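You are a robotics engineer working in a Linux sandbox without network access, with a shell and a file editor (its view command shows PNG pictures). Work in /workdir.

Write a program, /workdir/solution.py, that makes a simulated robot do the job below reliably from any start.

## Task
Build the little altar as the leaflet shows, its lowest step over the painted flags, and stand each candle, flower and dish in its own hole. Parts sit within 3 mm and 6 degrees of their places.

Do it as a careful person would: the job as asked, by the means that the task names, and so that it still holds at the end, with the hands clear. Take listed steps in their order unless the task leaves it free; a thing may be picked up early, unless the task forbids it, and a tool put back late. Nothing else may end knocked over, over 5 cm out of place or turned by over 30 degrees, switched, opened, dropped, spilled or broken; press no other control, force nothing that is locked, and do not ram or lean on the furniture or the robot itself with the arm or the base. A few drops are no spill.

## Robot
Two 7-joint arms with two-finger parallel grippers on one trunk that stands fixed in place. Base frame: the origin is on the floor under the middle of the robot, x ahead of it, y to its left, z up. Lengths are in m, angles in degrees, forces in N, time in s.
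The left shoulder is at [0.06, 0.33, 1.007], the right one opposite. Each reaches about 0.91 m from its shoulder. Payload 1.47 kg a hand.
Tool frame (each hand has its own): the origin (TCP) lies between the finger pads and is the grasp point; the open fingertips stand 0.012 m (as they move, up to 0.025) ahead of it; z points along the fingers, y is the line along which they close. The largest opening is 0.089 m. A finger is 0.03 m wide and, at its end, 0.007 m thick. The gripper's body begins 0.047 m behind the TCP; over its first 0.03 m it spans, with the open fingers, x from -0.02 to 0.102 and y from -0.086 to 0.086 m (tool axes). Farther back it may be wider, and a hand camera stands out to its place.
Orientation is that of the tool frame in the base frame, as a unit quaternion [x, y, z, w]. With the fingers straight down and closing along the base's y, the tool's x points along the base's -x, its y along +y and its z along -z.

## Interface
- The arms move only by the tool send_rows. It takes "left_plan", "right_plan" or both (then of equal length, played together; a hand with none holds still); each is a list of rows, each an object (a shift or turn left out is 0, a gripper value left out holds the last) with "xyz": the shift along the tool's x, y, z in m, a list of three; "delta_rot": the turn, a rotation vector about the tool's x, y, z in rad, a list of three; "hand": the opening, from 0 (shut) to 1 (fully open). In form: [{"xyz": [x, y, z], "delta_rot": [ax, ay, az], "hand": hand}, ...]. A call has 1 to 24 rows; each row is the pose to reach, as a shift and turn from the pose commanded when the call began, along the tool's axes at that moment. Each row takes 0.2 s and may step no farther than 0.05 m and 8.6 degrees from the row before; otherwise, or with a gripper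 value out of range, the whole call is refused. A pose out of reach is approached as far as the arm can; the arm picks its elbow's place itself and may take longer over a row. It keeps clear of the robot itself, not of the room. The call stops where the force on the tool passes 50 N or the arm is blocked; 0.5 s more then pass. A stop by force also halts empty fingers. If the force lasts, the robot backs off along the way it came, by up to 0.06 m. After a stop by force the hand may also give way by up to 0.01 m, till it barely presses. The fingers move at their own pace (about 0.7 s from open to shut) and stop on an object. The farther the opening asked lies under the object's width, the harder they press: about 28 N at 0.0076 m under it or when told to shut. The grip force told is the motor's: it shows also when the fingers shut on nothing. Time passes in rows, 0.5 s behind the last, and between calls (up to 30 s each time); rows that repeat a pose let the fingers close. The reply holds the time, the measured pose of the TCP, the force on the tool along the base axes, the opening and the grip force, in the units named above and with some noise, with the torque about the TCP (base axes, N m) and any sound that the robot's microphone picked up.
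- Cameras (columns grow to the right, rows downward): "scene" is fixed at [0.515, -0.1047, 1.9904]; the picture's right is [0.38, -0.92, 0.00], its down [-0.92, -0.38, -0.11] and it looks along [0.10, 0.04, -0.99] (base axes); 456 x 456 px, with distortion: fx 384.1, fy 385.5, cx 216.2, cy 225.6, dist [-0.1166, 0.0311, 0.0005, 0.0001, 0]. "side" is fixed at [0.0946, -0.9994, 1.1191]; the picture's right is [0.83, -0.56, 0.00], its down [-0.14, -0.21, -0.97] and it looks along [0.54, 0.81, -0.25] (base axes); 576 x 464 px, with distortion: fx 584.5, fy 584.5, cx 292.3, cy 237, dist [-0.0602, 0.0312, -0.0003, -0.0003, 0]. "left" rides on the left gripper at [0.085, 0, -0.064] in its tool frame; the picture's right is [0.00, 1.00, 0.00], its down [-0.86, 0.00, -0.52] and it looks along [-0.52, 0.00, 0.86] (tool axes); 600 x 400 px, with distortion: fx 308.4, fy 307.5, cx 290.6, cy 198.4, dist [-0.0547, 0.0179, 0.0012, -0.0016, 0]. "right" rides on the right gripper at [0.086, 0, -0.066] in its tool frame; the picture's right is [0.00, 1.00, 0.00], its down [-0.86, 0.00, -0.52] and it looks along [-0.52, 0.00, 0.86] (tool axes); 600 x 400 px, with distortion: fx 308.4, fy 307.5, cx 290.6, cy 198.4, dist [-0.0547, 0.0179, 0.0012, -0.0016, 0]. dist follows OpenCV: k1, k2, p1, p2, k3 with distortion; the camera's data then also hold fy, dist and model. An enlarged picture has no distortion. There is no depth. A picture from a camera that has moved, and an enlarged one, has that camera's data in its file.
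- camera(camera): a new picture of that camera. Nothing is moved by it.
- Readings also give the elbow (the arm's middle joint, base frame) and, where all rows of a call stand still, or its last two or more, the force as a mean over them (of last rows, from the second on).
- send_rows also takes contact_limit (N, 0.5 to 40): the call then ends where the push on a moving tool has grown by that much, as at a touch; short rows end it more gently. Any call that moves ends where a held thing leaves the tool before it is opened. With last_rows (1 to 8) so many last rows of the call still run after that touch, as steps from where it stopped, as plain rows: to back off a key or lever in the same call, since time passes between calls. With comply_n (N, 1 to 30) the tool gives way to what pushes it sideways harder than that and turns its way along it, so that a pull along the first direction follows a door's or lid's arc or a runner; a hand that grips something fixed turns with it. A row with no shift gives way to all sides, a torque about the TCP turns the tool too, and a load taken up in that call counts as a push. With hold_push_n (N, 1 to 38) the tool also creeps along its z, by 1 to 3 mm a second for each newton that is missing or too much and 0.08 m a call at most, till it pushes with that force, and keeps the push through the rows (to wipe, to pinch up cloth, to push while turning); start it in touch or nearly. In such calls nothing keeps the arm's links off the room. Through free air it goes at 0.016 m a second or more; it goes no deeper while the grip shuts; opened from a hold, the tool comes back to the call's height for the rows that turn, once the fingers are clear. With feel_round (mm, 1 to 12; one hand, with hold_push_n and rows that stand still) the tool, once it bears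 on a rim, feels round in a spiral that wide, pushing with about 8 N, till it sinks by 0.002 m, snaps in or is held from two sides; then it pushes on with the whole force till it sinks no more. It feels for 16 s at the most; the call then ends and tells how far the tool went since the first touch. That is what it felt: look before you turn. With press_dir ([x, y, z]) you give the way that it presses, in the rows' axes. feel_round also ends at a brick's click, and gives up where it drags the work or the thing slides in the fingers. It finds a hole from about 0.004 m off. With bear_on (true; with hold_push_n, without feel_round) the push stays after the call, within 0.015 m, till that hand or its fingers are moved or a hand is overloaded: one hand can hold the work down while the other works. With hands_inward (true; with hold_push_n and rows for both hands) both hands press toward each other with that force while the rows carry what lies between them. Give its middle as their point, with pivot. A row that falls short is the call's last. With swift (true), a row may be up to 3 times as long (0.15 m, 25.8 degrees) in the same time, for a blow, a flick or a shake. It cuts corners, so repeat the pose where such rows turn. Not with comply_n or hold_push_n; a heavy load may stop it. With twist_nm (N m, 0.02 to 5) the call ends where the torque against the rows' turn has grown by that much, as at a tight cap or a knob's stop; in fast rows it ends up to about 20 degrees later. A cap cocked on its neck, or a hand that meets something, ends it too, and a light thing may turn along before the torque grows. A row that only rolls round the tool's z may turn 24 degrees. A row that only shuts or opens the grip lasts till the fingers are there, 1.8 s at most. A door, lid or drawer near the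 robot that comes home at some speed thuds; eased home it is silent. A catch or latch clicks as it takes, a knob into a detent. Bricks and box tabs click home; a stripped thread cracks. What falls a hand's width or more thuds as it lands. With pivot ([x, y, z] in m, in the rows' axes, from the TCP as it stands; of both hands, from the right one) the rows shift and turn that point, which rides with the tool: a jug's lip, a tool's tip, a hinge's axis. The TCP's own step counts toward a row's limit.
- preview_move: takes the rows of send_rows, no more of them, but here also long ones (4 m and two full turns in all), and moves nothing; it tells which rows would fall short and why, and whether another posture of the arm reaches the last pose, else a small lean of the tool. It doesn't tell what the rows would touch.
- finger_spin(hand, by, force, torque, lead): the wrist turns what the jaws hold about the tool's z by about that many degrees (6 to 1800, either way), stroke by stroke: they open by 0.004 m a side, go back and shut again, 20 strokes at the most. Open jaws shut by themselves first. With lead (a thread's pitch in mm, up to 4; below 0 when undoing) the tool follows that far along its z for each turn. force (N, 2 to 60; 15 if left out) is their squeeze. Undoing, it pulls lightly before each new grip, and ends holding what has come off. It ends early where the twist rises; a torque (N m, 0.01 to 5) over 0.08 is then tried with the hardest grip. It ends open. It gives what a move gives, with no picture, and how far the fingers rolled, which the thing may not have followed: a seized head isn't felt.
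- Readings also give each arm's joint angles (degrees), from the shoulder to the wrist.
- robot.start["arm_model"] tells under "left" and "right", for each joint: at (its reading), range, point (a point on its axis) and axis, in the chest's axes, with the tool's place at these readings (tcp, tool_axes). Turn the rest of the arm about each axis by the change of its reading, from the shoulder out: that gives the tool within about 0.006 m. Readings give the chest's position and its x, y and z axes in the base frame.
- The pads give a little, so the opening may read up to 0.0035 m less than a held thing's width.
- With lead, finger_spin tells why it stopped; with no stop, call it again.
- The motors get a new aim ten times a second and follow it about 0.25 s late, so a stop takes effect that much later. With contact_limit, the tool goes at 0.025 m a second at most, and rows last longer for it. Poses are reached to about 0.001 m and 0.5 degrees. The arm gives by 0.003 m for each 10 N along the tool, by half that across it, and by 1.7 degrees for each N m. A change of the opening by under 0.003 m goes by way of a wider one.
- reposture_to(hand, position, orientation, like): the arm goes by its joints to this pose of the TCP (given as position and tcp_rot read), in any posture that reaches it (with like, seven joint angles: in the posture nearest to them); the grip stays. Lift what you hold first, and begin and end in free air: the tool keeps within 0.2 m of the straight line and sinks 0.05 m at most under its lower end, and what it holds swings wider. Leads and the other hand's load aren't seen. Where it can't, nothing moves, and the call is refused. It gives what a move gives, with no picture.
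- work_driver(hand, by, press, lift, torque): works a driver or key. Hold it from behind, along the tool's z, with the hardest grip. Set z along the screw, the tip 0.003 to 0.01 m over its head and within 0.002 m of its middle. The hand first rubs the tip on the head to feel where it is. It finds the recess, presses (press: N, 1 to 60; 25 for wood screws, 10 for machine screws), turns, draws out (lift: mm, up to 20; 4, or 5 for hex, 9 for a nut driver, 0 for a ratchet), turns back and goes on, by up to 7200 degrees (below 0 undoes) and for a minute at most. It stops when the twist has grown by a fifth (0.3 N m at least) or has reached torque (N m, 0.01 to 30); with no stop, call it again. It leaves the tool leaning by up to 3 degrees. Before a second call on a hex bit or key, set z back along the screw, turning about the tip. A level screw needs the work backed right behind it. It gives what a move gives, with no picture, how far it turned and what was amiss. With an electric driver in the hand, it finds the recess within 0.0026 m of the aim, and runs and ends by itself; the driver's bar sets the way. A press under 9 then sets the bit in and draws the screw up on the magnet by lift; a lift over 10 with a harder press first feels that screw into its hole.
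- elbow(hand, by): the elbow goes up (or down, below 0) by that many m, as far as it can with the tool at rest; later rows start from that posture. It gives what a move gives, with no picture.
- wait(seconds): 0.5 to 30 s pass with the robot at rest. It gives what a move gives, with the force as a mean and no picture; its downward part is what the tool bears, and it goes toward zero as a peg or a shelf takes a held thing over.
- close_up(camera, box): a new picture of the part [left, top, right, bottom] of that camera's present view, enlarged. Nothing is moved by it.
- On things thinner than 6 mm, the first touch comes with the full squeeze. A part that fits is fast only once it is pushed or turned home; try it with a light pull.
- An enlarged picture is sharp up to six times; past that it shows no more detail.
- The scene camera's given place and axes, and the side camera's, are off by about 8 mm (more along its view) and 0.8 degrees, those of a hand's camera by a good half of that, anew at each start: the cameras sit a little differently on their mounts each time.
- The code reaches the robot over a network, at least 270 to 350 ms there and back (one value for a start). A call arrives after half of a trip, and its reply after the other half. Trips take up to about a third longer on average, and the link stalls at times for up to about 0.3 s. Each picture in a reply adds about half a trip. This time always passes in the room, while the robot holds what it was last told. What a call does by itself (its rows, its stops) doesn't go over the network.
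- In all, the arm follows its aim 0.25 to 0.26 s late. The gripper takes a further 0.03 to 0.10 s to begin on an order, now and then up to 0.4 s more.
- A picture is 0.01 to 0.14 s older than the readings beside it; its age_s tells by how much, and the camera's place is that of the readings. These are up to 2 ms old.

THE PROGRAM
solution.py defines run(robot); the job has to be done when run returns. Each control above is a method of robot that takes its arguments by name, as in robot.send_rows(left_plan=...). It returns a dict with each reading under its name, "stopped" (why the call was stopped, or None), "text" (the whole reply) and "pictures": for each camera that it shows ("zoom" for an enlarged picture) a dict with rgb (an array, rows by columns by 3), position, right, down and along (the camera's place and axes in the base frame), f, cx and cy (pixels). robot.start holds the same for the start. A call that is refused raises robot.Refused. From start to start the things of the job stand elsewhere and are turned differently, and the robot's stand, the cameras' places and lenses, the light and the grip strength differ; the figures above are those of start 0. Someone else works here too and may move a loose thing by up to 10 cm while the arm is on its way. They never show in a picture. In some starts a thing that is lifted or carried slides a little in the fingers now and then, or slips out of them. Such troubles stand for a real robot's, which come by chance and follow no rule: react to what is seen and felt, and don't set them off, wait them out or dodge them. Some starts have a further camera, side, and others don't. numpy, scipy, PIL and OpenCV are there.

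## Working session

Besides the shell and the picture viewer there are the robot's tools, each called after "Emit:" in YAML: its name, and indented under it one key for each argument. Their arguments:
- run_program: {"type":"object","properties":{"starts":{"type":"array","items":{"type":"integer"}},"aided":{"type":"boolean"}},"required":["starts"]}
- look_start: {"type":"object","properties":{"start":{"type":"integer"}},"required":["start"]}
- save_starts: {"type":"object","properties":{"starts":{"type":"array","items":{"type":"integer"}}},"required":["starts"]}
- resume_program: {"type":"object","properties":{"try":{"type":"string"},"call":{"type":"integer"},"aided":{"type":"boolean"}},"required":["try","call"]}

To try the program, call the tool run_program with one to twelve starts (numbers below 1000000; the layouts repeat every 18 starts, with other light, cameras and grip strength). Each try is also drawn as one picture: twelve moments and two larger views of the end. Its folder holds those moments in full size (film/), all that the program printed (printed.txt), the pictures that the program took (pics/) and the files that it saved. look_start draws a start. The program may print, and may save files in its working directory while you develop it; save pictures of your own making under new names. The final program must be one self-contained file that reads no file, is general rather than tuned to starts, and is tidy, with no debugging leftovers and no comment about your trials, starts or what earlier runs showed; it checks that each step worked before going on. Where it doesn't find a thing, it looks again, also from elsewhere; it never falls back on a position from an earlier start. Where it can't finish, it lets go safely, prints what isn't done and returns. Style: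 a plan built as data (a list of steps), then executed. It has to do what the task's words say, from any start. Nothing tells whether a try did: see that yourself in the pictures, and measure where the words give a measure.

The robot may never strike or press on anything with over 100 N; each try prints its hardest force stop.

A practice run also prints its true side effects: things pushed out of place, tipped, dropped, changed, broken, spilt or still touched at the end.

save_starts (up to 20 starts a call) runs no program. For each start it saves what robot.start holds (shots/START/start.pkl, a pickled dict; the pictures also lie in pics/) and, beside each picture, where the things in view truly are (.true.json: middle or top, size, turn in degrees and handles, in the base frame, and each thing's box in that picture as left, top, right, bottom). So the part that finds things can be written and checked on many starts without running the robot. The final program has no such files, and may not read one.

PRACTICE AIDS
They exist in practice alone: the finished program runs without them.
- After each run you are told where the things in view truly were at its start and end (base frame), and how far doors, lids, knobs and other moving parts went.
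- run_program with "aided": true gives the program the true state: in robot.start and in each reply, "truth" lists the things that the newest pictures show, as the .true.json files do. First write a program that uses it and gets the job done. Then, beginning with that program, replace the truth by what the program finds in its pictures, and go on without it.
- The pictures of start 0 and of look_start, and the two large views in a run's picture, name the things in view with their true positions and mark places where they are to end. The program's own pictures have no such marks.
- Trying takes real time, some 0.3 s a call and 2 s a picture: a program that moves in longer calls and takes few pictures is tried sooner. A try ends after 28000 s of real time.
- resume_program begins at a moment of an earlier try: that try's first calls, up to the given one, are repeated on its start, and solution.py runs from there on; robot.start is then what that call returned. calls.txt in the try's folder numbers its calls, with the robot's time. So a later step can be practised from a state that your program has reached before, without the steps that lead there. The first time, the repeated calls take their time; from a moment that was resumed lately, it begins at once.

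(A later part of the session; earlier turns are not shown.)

```bash
cd /workdir; cat src/g_world.py src/h_sight.py
```

```text
# ---------------------------------------------------------------- the hands among the things

TABLE_HEIGHT = 0.74        # a first guess; the survey measures it
WORKSPACE = np.array([0.73, 0.0, TABLE_HEIGHT])
HOME = {hand: pose(tool_axes(0, 10), (0.42, 0.42 * SIGN[hand], 1.05)) for hand in HANDS}

# How far a part goes into or onto what carries it, and what that is.
DEPTH = {kind: (8 if "step" in kind else {"side": 18, "bowl": 6, "pot": 6}.get(kind, 12)) * MM for kind in SHAPES}
CARRIER = {"side": "base", "purple step": "side", "orange step": "side", "pink step": "side",
           "cross": "pink step", "marigold": "pink step", "post": "pink step", "arch": "post",
           "candle": "orange step", "bowl": "purple step", "pot": "purple step"}


@dataclass(frozen=True)
class Slot:
    """A place on the altar: mm from the table under the base's middle; the painted flags are toward -x."""
    colour: str
    kind: str
    place: tuple

    def __str__(self):
        return f"{self.kind if 'step' in self.kind else self.colour + ' ' + self.kind} at {self.place}"


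def patch(point, radius):
    """The corners of a level square round a point."""
    return point + np.c_[rectangle(radius, radius), np.zeros(4)]


class World:
    """Where the parts and the hands are, and moves and pictures that take account of them."""

    def __init__(self, robot):
        self.arms = Arms(robot)
        self.cameras = {name: Camera() for name in (*HANDS, "scene")}
        self.lenses = {name: View(robot.start["pictures"][name], self.cameras[name]) for name in self.cameras}
        self.eyes = {hand: inverse(self.arms.tool(hand)) @ self.lenses[hand].given for hand in HANDS}
        self.table = self.base = None
        self.parts, self.mounted = [], {}
        self.held = {}         # hand: (part, its pose in the tool frame)

    @property
    def altar(self):
        return [self.base, *self.mounted.values()]

    @property
    def loose(self):
        return [part for part in self.parts if part not in self.altar]

    def seat(self, slot):
        return self.base.pose @ pose(None, np.array(slot.place) * MM)

    def others(self, *parts):
        return [part for part in self.parts if part not in parts]

    def obstacles(self, *but):
        return Obstacles(self.table, self.others(*but))

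    def follow(self):
        """Brings the held parts along with their hands."""
        for hand, (part, in_hand) in self.held.items():
            part.pose = self.arms.tool(hand) @ in_hand

    def lens(self, name, tool=None):
        """A camera's whole view, without a picture; for a hand's camera, with the tool as it is or at that pose."""
        lens = self.lenses[name]
        if name in HANDS:
            lens.given = (self.arms.tool(name) if tool is None else tool) @ self.eyes[name]
        return lens

    def shoot(self, name, points=None, margin=0.015):
        """Takes a picture, enlarged to hold these points and a margin round them."""
        self.follow()
        lens = self.lens(name)
        low, high = np.zeros(2), lens.size - 1.0
        if points is not None:
            pixels, depth = lens.project(points)
            spare = (margin * lens.f / depth)[:, None]
            low, high = np.clip((pixels - spare).min(0), low, high), np.clip((pixels + spare).max(0), low, high)
        half = np.clip(((high - low) / lens.size).max(), 1 / 5, 0.99) * lens.size / 2
        middle = np.clip((low + high) / 2, half, lens.size - half)
        reply = self.arms.call("close_up", camera=name, box=np.r_[middle - half, middle + half].tolist())
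        blockers = [(gripper_solid(self.arms.opening(hand)), self.arms.tool(hand)) for hand in HANDS]
        return View(reply["pictures"]["zoom"], self.cameras[name], blockers)

    def vantages(self, hand, point, leans, distances):
        """The tool poses within reach that have a point in the middle of the hand's picture, with their strain."""
        eye, found = self.eyes[hand], []
        for yaw, lean, distance in itertools.product(range(-180, 180, 15), leans, distances):
            axes = tool_axes(yaw, lean)
            T = pose(axes, point - axes @ (eye[:3, 3] + distance * eye[:3, 2]))
            found.append((Posture(hand, T).strain, T))
        return [(strain, T) for strain, T in found if strain < 6]

    def way(self, hand, goal, opening, start=None):
        """A route for a hand and its load, and how near it comes to the other arm."""
        start = self.arms.aims[hand] if start is None else start
        part, in_hand = self.held.get(hand, (None, None))
        load = None if part is None else apply(in_hand, part.shape.cloud)
        self.follow()
        way = self.obstacles(part).route(hand, start, goal, opening, load) if self.table else [start, goal, goal]
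        other = arm_balls(OTHER[hand], self.arms.tool(OTHER[hand]))
        poses = [T for A, B in zip([start] + way, way) for T in between(hand, A, B, 0.04, 15)]
        return way, min(arms_apart(arm_balls(hand, T), other) for T in poses)

    def travel(self, hand, goal, opening=None):
        """Goes up, over and down to a pose; the way down ends at a touch."""
        error = difference(goal, self.arms.aims[hand])
        if np.linalg.norm(error[:2]) < 5 * MM and np.linalg.norm(error[3:]) < 3 * DEG and opening is None:
            return self.move(hand, [goal], 5 * MM, contact_limit=7)
        if self.arms.twisted(hand) and goal is not HOME[hand]:
            self.go_home(hand)
        width = max(self.arms.opening(hand), opening or 0)
        way, apart = self.way(hand, goal, width)
        if apart < 10 * MM and goal is not HOME[hand] and OTHER[hand] not in self.held:
            self.go_home(OTHER[hand])
        self.move(hand, way[:1], 0.015)
        self.move(hand, way[1:-1], 0.03 if hand in self.held else 0.045, opening=opening)
        if way[-2][2, 3] > goal[2, 3] + 2 * MM:
            self.move(hand, [goal], 5 * MM, contact_limit=7)

    def move(self, hand, way, shift, degrees=7.0, **options):
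        """Moves through some poses; a stop on the way is a trouble."""
        error = difference(way[0], self.arms.aims[hand])
        if len(way) > 1 or np.linalg.norm(error[:3]) > 1 * MM or np.linalg.norm(error[3:]) > 0.5 * DEG:
            stopped = self.arms.move(hand, way, shift, degrees, **options)
            self.follow()
            if stopped:
                raise Trouble(f"the {hand} hand was stopped: {stopped}")

    def go_home(self, hand):
        self.travel(hand, HOME[hand])
        if self.arms.twisted(hand):
            self.arms.reposture(hand, HOME[hand])

    def look_round(self, hand, point, count, radius=None):
        """Pictures of a place from straight above and from as many different sides as the hand can reach."""
        choice = self.vantages(hand, point, (-5, 10, 31, 42), (0.30, 0.35, 0.40))
        floor = max([point[2] + 0.17] + [part.cloud[:, 2].max() + 0.06 for part in self.parts])
        choice = [(strain, T) for strain, T in choice if T[2, 3] > floor]
        chosen = []
        while choice and len(chosen) < count:
            def merit(strain, T):
                sight = T[:3, :3] @ self.eyes[hand][:3, 2]
                if not chosen:
                    return 5 * T[2, 3] - 10 * sight[2] - 0.3 * strain
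                apart = [np.linalg.norm(difference(T, B)[3:]) / 3
                         + np.linalg.norm(sight - B[:3, :3] @ self.eyes[hand][:3, 2]) for B in chosen]
                return min(apart) - 0.1 * strain
            chosen.append(max(choice, key=lambda option: merit(*option))[1])
        views = {}
        for index in np.argsort([Posture(hand, T).joints[6] for T in chosen]):
            self.travel(hand, chosen[index], FULL_OPENING)
            self.arms.call("wait", seconds=0.5)
            views[index] = self.shoot(hand, None if radius is None else patch(point, radius))
        return [views[index] for index in sorted(views)]

    def watch(self, hand, point, probes):
        """Brings the other hand's camera to where it sees the probes from the side of this hand's camera."""
        watcher, tool = OTHER[hand], self.arms.tool(hand)
        own = unit((point - (tool @ self.eyes[hand])[:3, 3])[:2])
        solids = [(p.shape, p.pose) for p in self.parts] + [(gripper_solid(self.arms.opening(hand)), tool)]
        balls, obstacles, options = arm_balls(hand, tool), self.obstacles(), []
        for strain, T in self.vantages(watcher, point, (-32, -22, -12, 0), (0.25, 0.30, 0.36, 0.43)):
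            eye = (T @ self.eyes[watcher])[:3, 3]
            sight, distance = unit(point - eye), np.linalg.norm(point - eye)
            if arms_apart(arm_balls(watcher, T), balls) > 25 * MM and obstacles.gaps(T, FULL_OPENING).min() > 20 * MM:
                rays, length = unit(probes - eye), np.linalg.norm(probes - eye, axis=1)
                hit = np.min([solid.first_hit(apply(inverse(P), eye), rays @ P[:3, :3]) for solid, P in solids], axis=0)
                aside = sight[0] * own[1] - sight[1] * own[0]
                options.append((3 * (hit < length - 12 * MM).mean() - 2 * aside ** 2 + 3 * distance + 0.15 * strain, T))
        for _, T in sorted(options, key=lambda option: option[0])[:12]:
            direct = not self.arms.twisted(watcher) and self.way(watcher, T, FULL_OPENING)[1] > 12 * MM
            if direct or self.way(watcher, T, FULL_OPENING, HOME[watcher])[1] > 12 * MM:
                if not direct:
                    self.go_home(watcher)
                self.travel(watcher, T, FULL_OPENING)
                return True
        return False


# ---------------------------------------------------------------- keeping track of the parts

# The kit, in the order in which it is looked for: colour, kind, number, height as laid out (mm).
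KIT = [("brown", "base", 1, 0), ("purple", "purple step", 1, 12), ("pink", "pink step", 1, 12),
       ("orange", "orange step", 1, 12), ("wood", "side", 2, 20), ("yellow", "marigold", 2, 16),
       ("green", "arch", 1, 0), ("green", "cross", 1, 16), ("blue", "candle", 2, 16), ("cream", "bowl", 2, 6),
       ("red", "pot", 1, 6), ("wood", "post", 2, 16), ("white", "candle", 2, 16)]
SEEN = 0.33                # the least support with which a part counts as seen


def spread(part, shift):
    """How far a resting part may be from where it is thought to be."""
    if "step" in part.kind:
        return doubt(shift, [1, 5, 3], part.pose[:3, :3])
    return doubt(shift, [0.005, 0.005, 3] if part.kind == "base" else [0.03, 0.03, 6])


def grip_spread(part, tool):
    """How far a held part may be from where it is thought to be: flat pads leave it three ways to move."""
    across, roll = (0.5, 1.0) if part.kind in ("marigold", "bowl", "pot") else (0.04, 1.0 if "step" in part.kind else 0.04)
    return doubt([2, across, 2], [roll, 2, roll if part.kind in ROUND else 0.04], tool[:3, :3])


class Sight(World):
    """Finds the parts and measures them again before they are touched."""

    def survey(self):
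        """Finds the whole kit, how the cameras sit and where the table is free."""
        self.table, self.parts = None, []
        for hand in HANDS:
            self.arms.reposture(hand, HOME[hand])
        above = [self.shoot("scene", patch(WORKSPACE + [0, y, 0], 0.215)) for y in (0.3, -0.03, -0.36)]
        rounds = []
        for hand, y in (("right", -0.27), ("left", 0.17)):
            rounds.append(self.look_round(hand, WORKSPACE + [0, y, 0.02], 5))
            self.go_home(hand)
        close = [view for pair in zip(*rounds) for view in pair]
        self.learn_table_colour(above + close)
        found = []
        for colour, kind, _, height in KIT[:4]:
            rests = resting(kind, TABLE_HEIGHT + height * MM, sunk=True)
            copies = [copy for view in above for copy in search(
                Part(colour, kind), [view], rests, found, doubt([9, 9, 3], [0.01, 0.01, 5]), WORKSPACE, 0.7, count=2)]
            if not copies:
                raise Trouble(f"no {kind} in sight")
            found.append(max(copies, key=lambda copy: copy.support))
        self.cameras["scene"].doubt = 2 * Camera().doubt
        for _ in range(2):
            calibrate(above + close, found, lambda part: spread(part, 30))
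        self.base, level = found[0], found[0].pose[2, 3]
        for colour, kind, number, height in KIT[4:]:
            for _ in range(number):
                copies = search(Part(colour, kind), close, resting(kind, level + height * MM, sunk=True), found,
                                doubt([6, 6, 4], [0.03, 0.03, 6]), WORKSPACE, 0.7, scouts=4, count=3)
                note(colour, kind, [(round(copy.support, 2), copy.pose[:3, 3].round(3)) for copy in copies[:2]])  # DEV
                found += [copy for copy in copies[:1] if copy.support > SEEN]
        fit(above + close, [Body([part], spread(part, 8)) for part in found], found, 3 * MM, list(self.cameras.values()))
        note("survey", [(p.kind[:4], round(p.support, 2)) for p in found])  # DEV
        self.parts = found
        self.table = Table(self.base.pose[2, 3], above + close, found)
        self.face_flags(close)

    def learn_table_colour(self, views):
        spots = np.stack(np.mgrid[-34:38, -120:110, :1], -1).reshape(-1, 3) * 5 * MM + WORKSPACE
        for camera in self.cameras.values():
            colours = []
            for view in (view for view in views if view.camera is camera):
                pixels = view.project(spots)[0]
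                colours.append(sample(view.rgb, pixels)[view.contains(pixels) & ~view.hidden(spots, [])])
            camera.table_colour = commonest(np.vstack(colours))

    def face_flags(self, views):
        """Turns the base's frame so that its -x is toward the face with the painted flags."""
        painted = {}
        for side in (-1, 1):
            face = apply(self.base.pose, np.stack(np.mgrid[:1, -120:121:2, 6:18:2], -1).reshape(-1, 3) * MM
                         + [side * 0.105, 0, 0])
            for view in views:
                if unit(view.pose[:3, 3] - face.mean(0)) @ self.base.pose[:3, 0] * side > 0.15:
                    pixels = view.project(face)[0]
                    shown = view.contains(pixels) & ~view.hidden(face, self.others(self.base))
                    logs = np.log(sample(view.rgb, pixels)[shown] / view.camera.table_colour + 0.1)
                    painted.setdefault(side, []).extend(np.ptp(logs, axis=1) > 0.35)
        share = {side: np.mean(painted[side]) if len(painted.get(side, ())) > 100 else 0.08 for side in (-1, 1)}
        note("flags", share)  # DEV
        if share[1] > share[-1]:
            self.base.pose = self.base.pose @ pose(about("z", 180))

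    def refit(self, part, views):
        """Measures a loose part where it is thought to be; tells whether it is there."""
        trial = replace(part)
        covariance = doubt([4, 4, 1], 0.01) + spread(part, 0.1) / 4
        fit(views, [Body([trial], covariance)], self.others(part), 6 * MM)
        note("refit", part.kind, round(trial.support, 2), change(trial.pose, part.pose))  # DEV
        if trial.support > SEEN:
            part.pose, part.support = trial.pose, trial.support
        return trial.support > SEEN

    def altar_body(self, parts, shift=4, degrees=2):
        return Body(parts, doubt([shift, shift, 0.7], [0.01, 0.01, degrees]), self.altar)

    def refit_altar(self, views, reach=8 * MM):
        """Measures the altar where it is thought to be; tells whether it is there."""
        body, before = self.altar_body(self.altar[:6]), [part.pose for part in self.altar]
        found = fit(views, [body], self.parts, reach)
        note("altar", round(support(found), 2), change(body.pose, body.prior))  # DEV
        if support(found) < SEEN:
            for part, T in zip(self.altar, before):
                part.pose = T
        return support(found) >= SEEN

    def find_again(self, part):
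        """Looks for a part that isn't where it was, first near there and then all over the table."""
        for hand in HANDS:
            self.go_home(hand)
        near = np.r_[part.middle[:2], self.table.height + 0.02]
        hand = "left" if near[1] > 0 else "right"
        views = self.look_round(hand, near, 3, 0.17)
        level = part.pose[2, 3] if part.sunk else self.table.height + DEPTH[part.kind]
        rests = resting(part.kind, level, sunk=True)
        known = self.others(*(self.altar if part is self.base else [part]))
        copies = search(part, views, rests, known, spread(part, 6), near, 0.25)
        note("find", part.kind, [(round(c.support, 2), change(c.pose, part.pose)) for c in copies[:3]])  # DEV
        if not copies or copies[0].support < SEEN:
            raise Trouble(f"the {part.colour} {part.kind} isn't to be seen")
        if part is self.base:
            self.altar_body([part]).move(difference(nearest_alike("base", copies[0].pose, part.pose), part.pose))
        else:
            part.pose = copies[0].pose

    def gauge(self, hand, slot, watched):
        """Measures the held part and its seat side by side, in the pictures of both hands."""
        part = self.held[hand][0]
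        carriers = [p for p in self.altar if p.kind == CARRIER[part.kind]]
        self.follow()
        points = np.vstack([part.cloud, apply(self.seat(slot), part.shape.cloud), patch(self.seat(slot)[:3, 3], 0.035)])
        views = [self.shoot(name, points) for name in (hand, OTHER[hand])[:1 + watched]]
        tool, others = self.arms.tool(hand), self.others(part)
        covariance = grip_spread(part, tool)
        swings = [tool @ pose(about("y", degrees)) @ inverse(tool) @ part.pose for degrees in range(-30, 31, 3)]
        slid = replace(part, pose=lock_on(views, part, swings, grid(tool[:3, 0], tool[:3, 2], 0.02, 1.5 * MM), others))
        for trial in (part, slid):
            fit(views, [Body([trial], covariance)], others, 4 * MM)
        note("slid?", round(part.support, 2), round(slid.support, 2), change(slid.pose, tool @ self.held[hand][1]))  # DEV
        part.pose = slid.pose if slid.support > part.support + 0.08 else tool @ self.held[hand][1]
        cameras = [view.slacken(*slack) for view, slack in zip(views, ((0.5, 0.15), (1.5, 0.3)))]
        bodies = [Body([part], covariance), self.altar_body(carriers)]
        found = fit(views, bodies, self.parts, 5 * MM, cameras)
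        carried = support([contour for contour in found if contour.part is not part])
        note("gauge", round(part.support, 2), change(part.pose, tool @ self.held[hand][1]), round(carried, 2), change(bodies[1].pose, bodies[1].prior))  # DEV
        keep("gauge", views, self.parts)  # DEV
        self.held[hand] = part, inverse(tool) @ part.pose
        return part.support > SEEN and carried > SEEN

    def misfit(self, part, slot, views):
        """How far a part sits from its seat, in mm and degrees; infinite if it isn't seen there."""
        seat = nearest_alike(part.kind, self.seat(slot), part.pose)
        trial = Part(part.colour, part.kind, seat.copy())
        carriers = [p for p in self.altar if p.kind == CARRIER[part.kind]]
        cameras = [view.slacken(1.0, 0.2) for view in views]
        bodies = [Body([trial], doubt([1.5, 1.5, 3], 2)), self.altar_body(carriers, 2, 1)]
        fit(views, bodies, self.others(part) + [trial], 5 * MM, cameras)
        error = difference(trial.pose, nearest_alike(part.kind, self.seat(slot), trial.pose))
        note("misfit", round(trial.support, 2), change(trial.pose, nearest_alike(part.kind, self.seat(slot), trial.pose)))  # DEV
        keep("misfit", views, self.others(part) + [trial])  # DEV
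        if trial.support < SEEN:
            return trial, np.inf, np.inf
        return trial, np.linalg.norm(error[:3]) / MM, np.linalg.norm(error[3:]) / DEG
```

```bash
cd /workdir; cat src/a_geom.py src/b_shapes.py src/c_fit.py
```

```text
"""Builds the little altar of the leaflet with both arms.

Every part has a small solid model. Parts are found by their colour and outline and then measured by
fitting the model's edges to the pictures; the same fit finds how the cameras really sit. The job
itself is the list PLAN at the end of this file.
"""
import itertools
from dataclasses import dataclass, field, replace

import cv2
import numpy as np
from scipy.spatial import ConvexHull, cKDTree
from scipy.spatial.transform import Rotation

MM = 0.001
DEG = np.pi / 180
UP = np.array([0.0, 0.0, 1.0])
HANDS = ("left", "right")


# ---------------------------------------------------------------- poses

def pose(rotation=None, position=(0, 0, 0)):
    T = np.eye(4)
    if rotation is not None:
        T[:3, :3] = rotation
    T[:3, 3] = position
    return T


def inverse(T):
    return pose(T[:3, :3].T, -T[:3, :3].T @ T[:3, 3])


def apply(T, points):
    return np.asarray(points) @ T[:3, :3].T + T[:3, 3]


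def shifted(T, by):
    return pose(T[:3, :3], T[:3, 3] + by)


def turn(vector):
    return cv2.Rodrigues(np.asarray(vector, float))[0]


def turn_vector(rotation):
    return Rotation.from_matrix(rotation).as_rotvec()


def about(axis, degrees):
    return turn(np.eye(3)["xyz".index(axis)] * degrees * DEG)


def unit(v):
    return v / np.maximum(np.linalg.norm(v, axis=-1, keepdims=True), 1e-12)


def difference(A, B):
    """The shift and the turn, in base axes, that take pose B to pose A."""
    return np.r_[A[:3, 3] - B[:3, 3], turn_vector(A[:3, :3] @ B[:3, :3].T)]


def moved(T, step):
    return pose(turn(step[3:]) @ T[:3, :3], T[:3, 3] + step[:3])


def heading(T):
    return np.arctan2(T[1, 0] - T[0, 1], T[0, 0] + T[1, 1]) / DEG


def tilt(T):
    return np.arccos(np.clip(T[2, 2], -1, 1)) / DEG


# ---------------------------------------------------------------- solid models (sizes in mm)

def box(x, y, z, bevel=(0, 0)):
    """Corners of a box over three ranges; bevel chamfers its bottom and top."""
    levels = [(z[0], bevel[0]), (z[0] + bevel[0], 0), (z[1] - bevel[1], 0), (z[1], bevel[1])]
    return np.array([(a, b, h) for h, cut in levels
                     for a in (x[0] + cut, x[1] - cut) for b in (y[0] + cut, y[1] - cut)], float)


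def circle(radius, y=0.0, count=24):
    angle = np.arange(count) * 2 * np.pi / count
    return np.c_[radius * np.cos(angle), y + radius * np.sin(angle)]


def rectangle(half_x, half_y, y=0.0):
    return np.array([(half_x, y - half_y), (half_x, y + half_y), (-half_x, y + half_y), (-half_x, y - half_y)])


def lathe(*profile):
    """Corners of a round body given as (radius, height) pairs."""
    return np.vstack([np.c_[circle(r), np.full(24, z)] for r, z in profile])


def along(a, b, spacing):
    count = max(1, round(np.linalg.norm(b - a) / spacing))
    return a + (np.arange(count)[:, None] + 0.5) / count * (b - a)


def triangle(a, b, c):
    count = int(max(np.linalg.norm(b - a), np.linalg.norm(c - a)) / (5 * MM)) + 1
    u, v = (np.mgrid[:count, :count].reshape(2, -1, 1) + 1 / 3) / count
    return (a + u * (b - a) + v * (c - a))[(u + v)[:, 0] < 1]


def thinned(points, spacing):
    return points[np.unique((points / spacing).round(), axis=0, return_index=True)[1]]


class Solid:
    """A union of convex pieces that rays can hit."""

    def __init__(self, pieces):
        self.hulls = [ConvexHull(np.unique(p, axis=0) * MM) for p in pieces]
        self.planes = [np.unique(h.equations.round(7), axis=0) for h in self.hulls]
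        self.corners = np.vstack([h.points for h in self.hulls])
        self.middle = (self.corners.min(0) + self.corners.max(0)) / 2
        self.radius = np.linalg.norm(self.corners - self.middle, axis=1).max()

    def distance(self, points):
        """A lower bound of each point's distance from the solid; below 0 inside it."""
        return np.min([(points @ p[:, :3].T + p[:, 3]).max(1) for p in self.planes], axis=0)

    def first_hit(self, origin, directions):
        """How far each ray goes before it enters the solid."""
        hit = np.full(len(directions), np.inf)
        to_middle = self.middle - origin
        near = np.flatnonzero(to_middle @ to_middle - (directions @ to_middle) ** 2 < self.radius ** 2)
        for planes in self.planes if len(near) else ():
            rate = directions[near] @ planes[:, :3].T
            reach = -(planes[:, :3] @ origin + planes[:, 3]) / np.where(np.abs(rate) < 1e-9, 1e-9, rate)
            enter = np.where(rate <= -1e-9, reach, 0).max(1)
            leave = np.where(rate > -1e-9, reach, np.inf).min(1)
            hit[near] = np.minimum(hit[near], np.where(enter < leave, enter, np.inf))
        return hit


class Shape(Solid):
    """A solid with sample points along its edges, each with its direction and its two faces' normals.

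    The first plain pieces don't have the part's colour; lumpy is the number of a piece whose real form
    follows the model only roughly.
    """

    def __init__(self, pieces, holes=(), spacing=3.0, plain=0, lumpy=None):
        super().__init__(pieces)
        samples = []
        for number, hull in enumerate(self.hulls):
            for i, j in {(min(i, j), max(i, j)) for i, row in enumerate(hull.neighbors) for j in row}:
                a, b = hull.points[np.intersect1d(hull.simplices[i], hull.simplices[j])]
                first, second = hull.equations[[i, j], :3]
                if first @ second < 0.9995:
                    samples.append(self.sample(a, b, first, second, spacing, number))
        edges = np.vstack(samples)
        point, first, second = edges[:, :3], edges[:, 6:9], edges[:, 9:12]
        free = [self.distance(point + 0.4 * MM * a - 0.2 * MM * b) > 0 for a, b in ((first, second), (second, first))]
        samples = [edges[free[0] & free[1]]]
        for loop, face in itertools.product(holes, (1, -1)):
            height = (self.corners[:, 2] * face).max() * face
            loop = np.c_[loop * MM, np.full(len(loop), height)]
            for a, b in zip(loop, np.roll(loop, -1, axis=0)):
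                samples.append(self.sample(a, b, face * UP, np.cross(UP, unit(b - a)), spacing, -1))
        edges = np.vstack(samples)
        self.points, self.tangents, self.first, self.second = np.split(edges[:, :12], 4, axis=1)
        self.lengths, piece = edges[:, 12], edges[:, 13].astype(int)
        self.rim, self.lumpy = piece < 0, piece == lumpy
        self.painted = self.rim | (piece >= plain)
        self.sharp = (self.first * self.second).sum(1) < 0.5
        self.cloud = thinned(self.points, 4 * MM)
        faces = np.vstack([triangle(*hull.points[corners]) for hull in self.hulls for corners in hull.simplices])
        self.skin = np.vstack([self.cloud, thinned(faces, 7 * MM)])

    @staticmethod
    def sample(a, b, first, second, spacing, piece):
        points = along(a, b, spacing * MM)
        rest = np.r_[unit(b - a), first, second, np.linalg.norm(b - a) / len(points), piece]
        return np.c_[points, np.tile(rest, (len(points), 1))]


def step_shape(holes):
    slots = [rectangle(11.3, 4.3, y) for y in (-100, 100)]
    return Shape([box((-28, 28), (-135, 135), (0, 8))], slots + holes, 4.0)


def side_shape():
    pieces = [box((-70, 70), (-4, 4), (-18, 0), (1.5, 0))]
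    for x, z in ((-60, 30), (0, 60), (60, 90)):
        pieces.append(box((x - 30, 90), (-4, 4), (z - 30, z)))
        pieces.append(box((x - 11, x + 11), (-4, 4), (z, z + 8), (0, 1.5)))
    return Shape(pieces)


def arch_shape():
    angle = np.linspace(0, np.pi, 21)
    centre = np.c_[118 * np.cos(angle), 15 + 56 * np.sin(angle)]
    normal = unit(np.c_[56 * np.cos(angle), 118 * np.sin(angle)])
    cuts = [[(x, *(c + s * n)) for x in (-4, 4) for s in (-7.7, 7.5)] for c, n in zip(centre, normal)]
    blocks = [box((-9, 9), (y - 9, y + 9), (0, 15)) for y in (-118, 118)]
    return Shape(blocks + [np.array(a + b) for a, b in zip(cuts, cuts[1:])], spacing=4.0)


def dish_shape(*lid):
    pieces = [lathe((8.5, -6), (9.5, -5), (9.5, 0)), lathe((12.5, 0), (19.5, 6), (21.6, 13), (22, 20))]
    return Shape(pieces + ([lathe(*lid)] if lid else []))


PEG = lathe((2.5, -12), (4, -10.5), (4, 0))

# A part's origin is where it rests on its support; x runs from the altar's front to its back.
SHAPES = {
    "base": Shape([box((-105, 105), (-145, 145), (0, 22))], [rectangle(70.3, 4.3, y) for y in (-100, 100)], 4.0),
    "side": side_shape(),
    "purple step": step_shape([circle(9.8, y, 16) for y in (-68, 0, 68)]),
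    "orange step": step_shape([circle(4.3, y, 12) for y in (-72, -24, 24, 72)]),
    "pink step": step_shape([circle(4.3, y, 12) for y in (-118, -60, 60, 118)] + [rectangle(4.3, 6.3)]),
    "marigold": Shape([PEG, lathe((8.5, 0), (11, 6), (11, 16), (8, 22)),
                       lathe((9, 22), (14, 27), (15, 33), (13, 39), (6, 44))],
                      spacing=2.0, plain=2, lumpy=2),
    "cross": Shape([box((-4, 4), (-6, 6), (-12, 0), (1.5, 0)), box((-10, 10), (-14, 14), (0, 10)),
                    box((-4, 4), (-6, 6), (10, 98)), box((-4, 4), (-27, 27), (64, 76))], spacing=2.0),
    "post": Shape([PEG, lathe((8, 0), (8, 70)), lathe((4, 70), (4, 80.5), (2.5, 82))], spacing=2.0),
    "arch": arch_shape(),
    "candle": Shape([PEG, lathe((8.5, 0), (9, 3)), lathe((7, 3), (7, 46))], spacing=2.0, plain=2),
    "bowl": dish_shape(),
    "pot": dish_shape((19, 20), (19, 24), (13, 27)),
}


def gripper_boxes(opening):
    """The gripper as boxes (lower and upper corner) in its tool frame, in m."""
    y = opening / MM / 2
    tip = np.sqrt(55 ** 2 - (y - 7.5) ** 2) - 29
    link = 54 + 0.75 * y
    finger = [((-15, y, tip - 41), (15, y + 7, tip)),
              ((-9, y, tip - 56), (9, y + 13.5, tip - 8)),
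              ((-16, y + 6, tip - 62), (16, y + 25, tip - 38)),
              ((-16, min(y + 16, 45), tip - 92), (16, link, tip - 54))]
    mirrored = [((a[0], -b[1], a[2]), (b[0], -a[1], b[2])) for a, b in finger]
    body = [((-25, -51, -90), (25, 51, -47)), ((-50, -51, -260), (46, 51, -77)), ((0, -14, -100), (102, 14, -55))]
    return np.array(finger + mirrored + body, float) * MM


def gripper_solid(opening):
    """The gripper, a little enlarged, as a thing that hides others."""
    return Solid([box(*zip(a - 1.5, b + 1.5)) for a, b in gripper_boxes(opening)[:-1] / MM])


# ---------------------------------------------------------------- measuring in pictures

@dataclass(eq=False)
class Part:
    colour: str
    kind: str
    pose: np.ndarray = None
    sunk: bool = True          # its peg or tongue is hidden in a hole
    shaded: bool = False       # it is held, and its colour dimmed by the hand
    support: float = 0.0       # how well the pictures bore out its last fit, 0 to 1

    @property
    def shape(self):
        return SHAPES[self.kind]

    @property
    def middle(self):
        return apply(self.pose, self.shape.middle)

    @property
    def cloud(self):
        return apply(self.pose, self.shape.cloud)

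    @property
    def skin(self):
        return apply(self.pose, self.shape.skin)


@dataclass(eq=False)
class Camera:
    """What is learnt about one camera: how it really sits, and the colour in which it shows the table."""
    doubt: np.ndarray = field(default_factory=lambda: np.r_[[8 * MM] * 3, [0.8 * DEG] * 3])
    mount: np.ndarray = field(default_factory=pose)
    table_colour: np.ndarray = None


class View:
    """One undistorted picture, with the grippers that may hide things in it."""

    def __init__(self, picture, camera, blockers=()):
        self.rgb = np.asarray(picture["rgb"], np.float32)
        self.size = np.array(self.rgb.shape[1::-1])
        self.f = picture["f"]
        self.centre = np.array([picture["cx"], picture["cy"]])
        axes = np.array([picture["right"], picture["down"], picture["along"]]).T
        self.given = pose(Rotation.from_matrix(axes).as_matrix(), picture["position"])
        self.camera, self.blockers = camera, list(blockers)
        self.maps = {}

    @property
    def pose(self):
        return self.given @ self.camera.mount

    def project(self, points):
        local = apply(inverse(self.pose), points)
        depth = np.maximum(local[..., 2], 1e-3)
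        return local[..., :2] / depth[..., None] * self.f + self.centre, depth

    def slacken(self, shift, degrees):
        """Lets this view alone shift a little in a fit, so that only what it shows side by side counts."""
        self.given = self.pose
        self.camera = Camera(np.r_[[shift * MM] * 3, [degrees * DEG] * 3], table_colour=self.camera.table_colour)
        return self.camera

    def at_height(self, pixels, z):
        T = self.pose
        rays = np.c_[(pixels - self.centre) / self.f, np.ones(len(pixels))] @ T[:3, :3].T
        return T[:3, 3] + rays * ((z - T[2, 3]) / np.minimum(rays[:, 2], -1e-3))[:, None]

    def contains(self, pixels, border=4):
        return ((pixels > border) & (pixels < self.size - 1 - border)).all(-1)

    def hidden(self, points, parts, grippers=True):
        eye = self.pose[:3, 3]
        rays, length = unit(points - eye), np.linalg.norm(points - eye, axis=1)
        hit = np.full(len(points), np.inf)
        for solid, T in self.blockers * grippers + [(p.shape, p.pose) for p in parts]:
            hit = np.minimum(hit, solid.first_hit(apply(inverse(T), eye), rays @ T[:3, :3]))
        return hit < length - 1.5 * MM


def sample(image, pixels):
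    """An image's values at an array of pixel places."""
    grid = pixels.reshape(len(pixels), -1, 2).astype(np.float32)
    values = cv2.remap(image, grid, None, cv2.INTER_LINEAR, borderMode=cv2.BORDER_REPLICATE)
    return values.reshape(pixels.shape[:-1] + image.shape[2:])


class Contour:
    """The edge points of a part that a view should show, with their normals pointing off the part."""

    def __init__(self, view, part, others=(), whole=False):
        shape, T = part.shape, part.pose
        sight = unit(apply(inverse(T), view.pose[:3, 3]) - shape.points)
        first, second = (shape.first * sight).sum(1), (shape.second * sight).sum(1)
        outline = np.where(shape.rim, first > 0.2, first * second < 0)
        crease = shape.sharp & ~shape.rim & (first > 0.15) & (second > 0.15)
        pick = np.flatnonzero((outline | crease) & ((shape.points[:, 2] > -1e-4) | (not part.sunk)))
        across = np.cross(shape.tangents[pick], sight[pick])
        length = shape.lengths[pick] * np.linalg.norm(across, axis=1)
        outward = shape.second[pick] + ~shape.rim[pick, None] * shape.first[pick]
        across = unit(across * np.sign((across * outward).sum(1))[:, None]) @ T[:3, :3].T
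        points = apply(T, shape.points[pick])
        pixels, depth = view.project(points)
        seen = (view.contains(pixels) | whole) & (depth > 0.02)
        seen[seen] = ~view.hidden(points[seen] + 0.4 * MM * across[seen], [part, *others], not whole)
        self.view, self.part, pick = view, part, pick[seen]
        self.local, self.outline, self.painted = shape.points[pick], outline[pick], shape.painted[pick]
        self.unsure = 0.5 * (part.shaded | ~self.painted)
        self.length, self.pixels, self.scale = length[seen], pixels[seen], view.f / depth[seen]
        self.slack = np.where(shape.lumpy[pick], 2.5 * MM, 0)
        tangent = unit(view.project(points[seen] + 1e-4 * shape.tangents[pick] @ T[:3, :3].T)[0] - self.pixels)
        self.normals = tangent[:, ::-1] * [1, -1]
        off = view.project(points[seen] + 1e-4 * across[seen])[0] - self.pixels
        self.normals *= np.sign((self.normals * off).sum(1))[:, None]

    def scan(self, reach):
        """Lists the picture's edges across each point: how far off they lie (px) and how much they count."""
        count = int(np.clip((reach + self.slack.max()) * np.median(self.scale), 3, 70)) + 3
        steps = np.arange(-count, count + 1.0)
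        line = self.pixels[:, None] + steps[:, None] * self.normals[:, None]
        side = self.normals[:, None, ::-1] * [1, -1]
        colours = np.mean([sample(self.view.rgb, line + k * side) for k in (-1.5, 0, 1.5)], axis=0)
        slope = np.linalg.norm(colours[:, 2:] - colours[:, :-2], axis=2)
        before, peak, after = slope[:, :-2], slope[:, 1:-1], slope[:, 2:]
        fine = 0.5 * (before - after) / np.minimum(before - 2 * peak + after, -1e-3)
        contrast = peak / (np.linalg.norm(colours[:, 2:-2], axis=2) + 30)
        strength = np.where((peak >= before) & (peak > after), contrast ** 2 / (contrast ** 2 + 0.1 ** 2), 0)
        like = likeness(colours, self.part.colour, self.view.camera) * self.painted[:, None]
        inside, outside = np.maximum(like[:, :-4], self.unsure[:, None]), like[:, 4:]
        strength *= np.where(self.outline[:, None], (0.15 + 0.85 * inside) * (1 - 0.72 * outside), 0.4 * inside + 0.05)
        self.offsets = steps[2:-2] + np.clip(fine, -0.5, 0.5)
        self.strength = strength * self.view.contains(line[:, 2:-2], 1)

    def offset(self):
        """How far each point has moved along its normal since the scan, in px."""
        return ((self.view.project(apply(self.part.pose, self.local))[0] - self.pixels) * self.normals).sum(1)

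    def match(self, width):
        """The gap (px) from each point to its likeliest edge within about width (m), and its weight."""
        gaps = self.offsets - self.offset()[:, None]
        score = self.strength * np.exp(-0.5 * (gaps / np.maximum((width + self.slack) * self.scale, 0.8)[:, None]) ** 2)
        best = np.arange(len(score)), score.argmax(1)
        return gaps[best], score[best]

    def pin(self, part):
        """Keeps just the edges that match now, as what this view says about that part."""
        gap, score = self.match(0.5 * MM)
        self.offsets, self.strength, self.part = (gap + self.offset())[:, None], score[:, None], part

    def pull(self):
        """The points in the base frame, and how their offsets change as they move there."""
        T, points = self.view.pose, apply(self.part.pose, self.local)
        lean = -((self.pixels - self.view.centre) / self.view.f * self.normals).sum(1)
        return points, np.c_[self.normals, lean] @ T[:3, :3].T * self.scale[:, None]


def doubt(shift, degrees, axes=None):
    """The covariance of a pose from its spreads in mm and degrees, along the given axes."""
    spread = np.diag(np.r_[np.broadcast_to(shift, 3) * MM, np.broadcast_to(degrees, 3) * DEG] ** 2)
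    axes = np.kron(np.eye(2), np.eye(3) if axes is None else axes)
    return axes @ spread @ axes.T


class Body:
    """Parts that move as one in a fit, and how far they may be from where they are thought to be.

    Riders move along, but their edges aren't used.
    """

    def __init__(self, parts, covariance, riders=()):
        self.parts, self.covariance = list(parts), covariance
        self.riders = [part for part in riders if part not in self.parts]
        self.prior, self.weight = self.pose.copy(), np.linalg.inv(covariance)

    @property
    def pose(self):
        return self.parts[0].pose

    def move(self, step):
        rotation, origin = turn(step[3:]), self.pose[:3, 3]
        change = pose(rotation, origin + step[:3] - rotation @ origin)
        for part in self.parts + self.riders:
            part.pose = change @ part.pose


def contours(views, parts, scene, reach):
    found = [Contour(view, part, [p for p in scene if p is not part]) for view in views for part in parts
             if view.contains(view.project(part.cloud)[0]).any()]
    found = [c for c in found if len(c.pixels) > 3]
    for contour in found:
        contour.scan(reach)
    return found


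def solve(found, bodies, cameras, widths):
    """Moves the bodies, and the cameras' mounts, till the contours lie on the edges that they scanned."""
    size = 6 * (len(bodies) + len(cameras))
    slot = {part: i for i, body in enumerate(bodies) for part in body.parts}
    slot.update({camera: len(bodies) + i for i, camera in enumerate(cameras)})
    spans = np.arange(size).reshape(-1, 6)
    for width in widths:
        normal, right = np.zeros((size, size)), np.zeros(size)
        for body, span in zip(bodies, spans):
            normal[np.ix_(span, span)], right[span] = body.weight, body.weight @ difference(body.prior, body.pose)
        for camera in cameras:
            span = spans[slot[camera]]
            normal[span, span], right[span] = camera.doubt ** -2, difference(pose(), camera.mount) / camera.doubt ** 2
        for c in found:
            gap, score = c.match(width)
            points, pull = c.pull()
            rows = np.c_[pull, np.cross(points - bodies[slot[c.part]].pose[:3, 3], pull)]
            span = spans[slot[c.part]]
            if c.view.camera in cameras:
                eye, axes = c.view.pose[:3, 3], c.view.given[:3, :3]
                rows = np.c_[rows, -pull @ axes, -np.cross(points - eye, pull) @ axes]
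                span = np.r_[span, spans[slot[c.view.camera]]]
            noise = (0.5 * min(width, 2 * MM) + c.slack) * c.scale
            weight = score * c.length / (6 * MM) / (0.3 ** 2 + noise ** 2)
            normal[np.ix_(span, span)] += (rows.T * weight) @ rows
            right[span] += (rows.T * weight) @ gap
        covariance = np.linalg.inv(normal)
        step = covariance @ right
        for body, span in zip(bodies, spans):
            body.move(step[span])
            body.covariance = covariance[np.ix_(span, span)]
        for camera in cameras:
            camera.mount = moved(camera.mount, step[spans[slot[camera]]])


def fit(views, bodies, scene, reach, cameras=()):
    """Lays the bodies' edges on those in the views, from at most about reach away."""
    parts = [part for body in bodies for part in body.parts]
    for widths in (np.geomspace(reach / 2, 0.6 * MM, 7), np.geomspace(1.0 * MM, 0.3 * MM, 5)):
        found = contours(views, parts, scene, 2.5 * widths[0])
        solve(found, bodies, cameras, widths)
    for part in parts:
        part.support = support([c for c in found if c.part is part])
    return found


def support(found, width=0.5 * MM):
    """The share of the outline in view that lies on fitting edges."""
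    shown = sum((c.length * c.outline * np.minimum(c.match(width)[1] / 0.4, 1)).sum() for c in found)
    return shown / (sum((c.length * c.outline).sum() for c in found) + 10 * MM)
```

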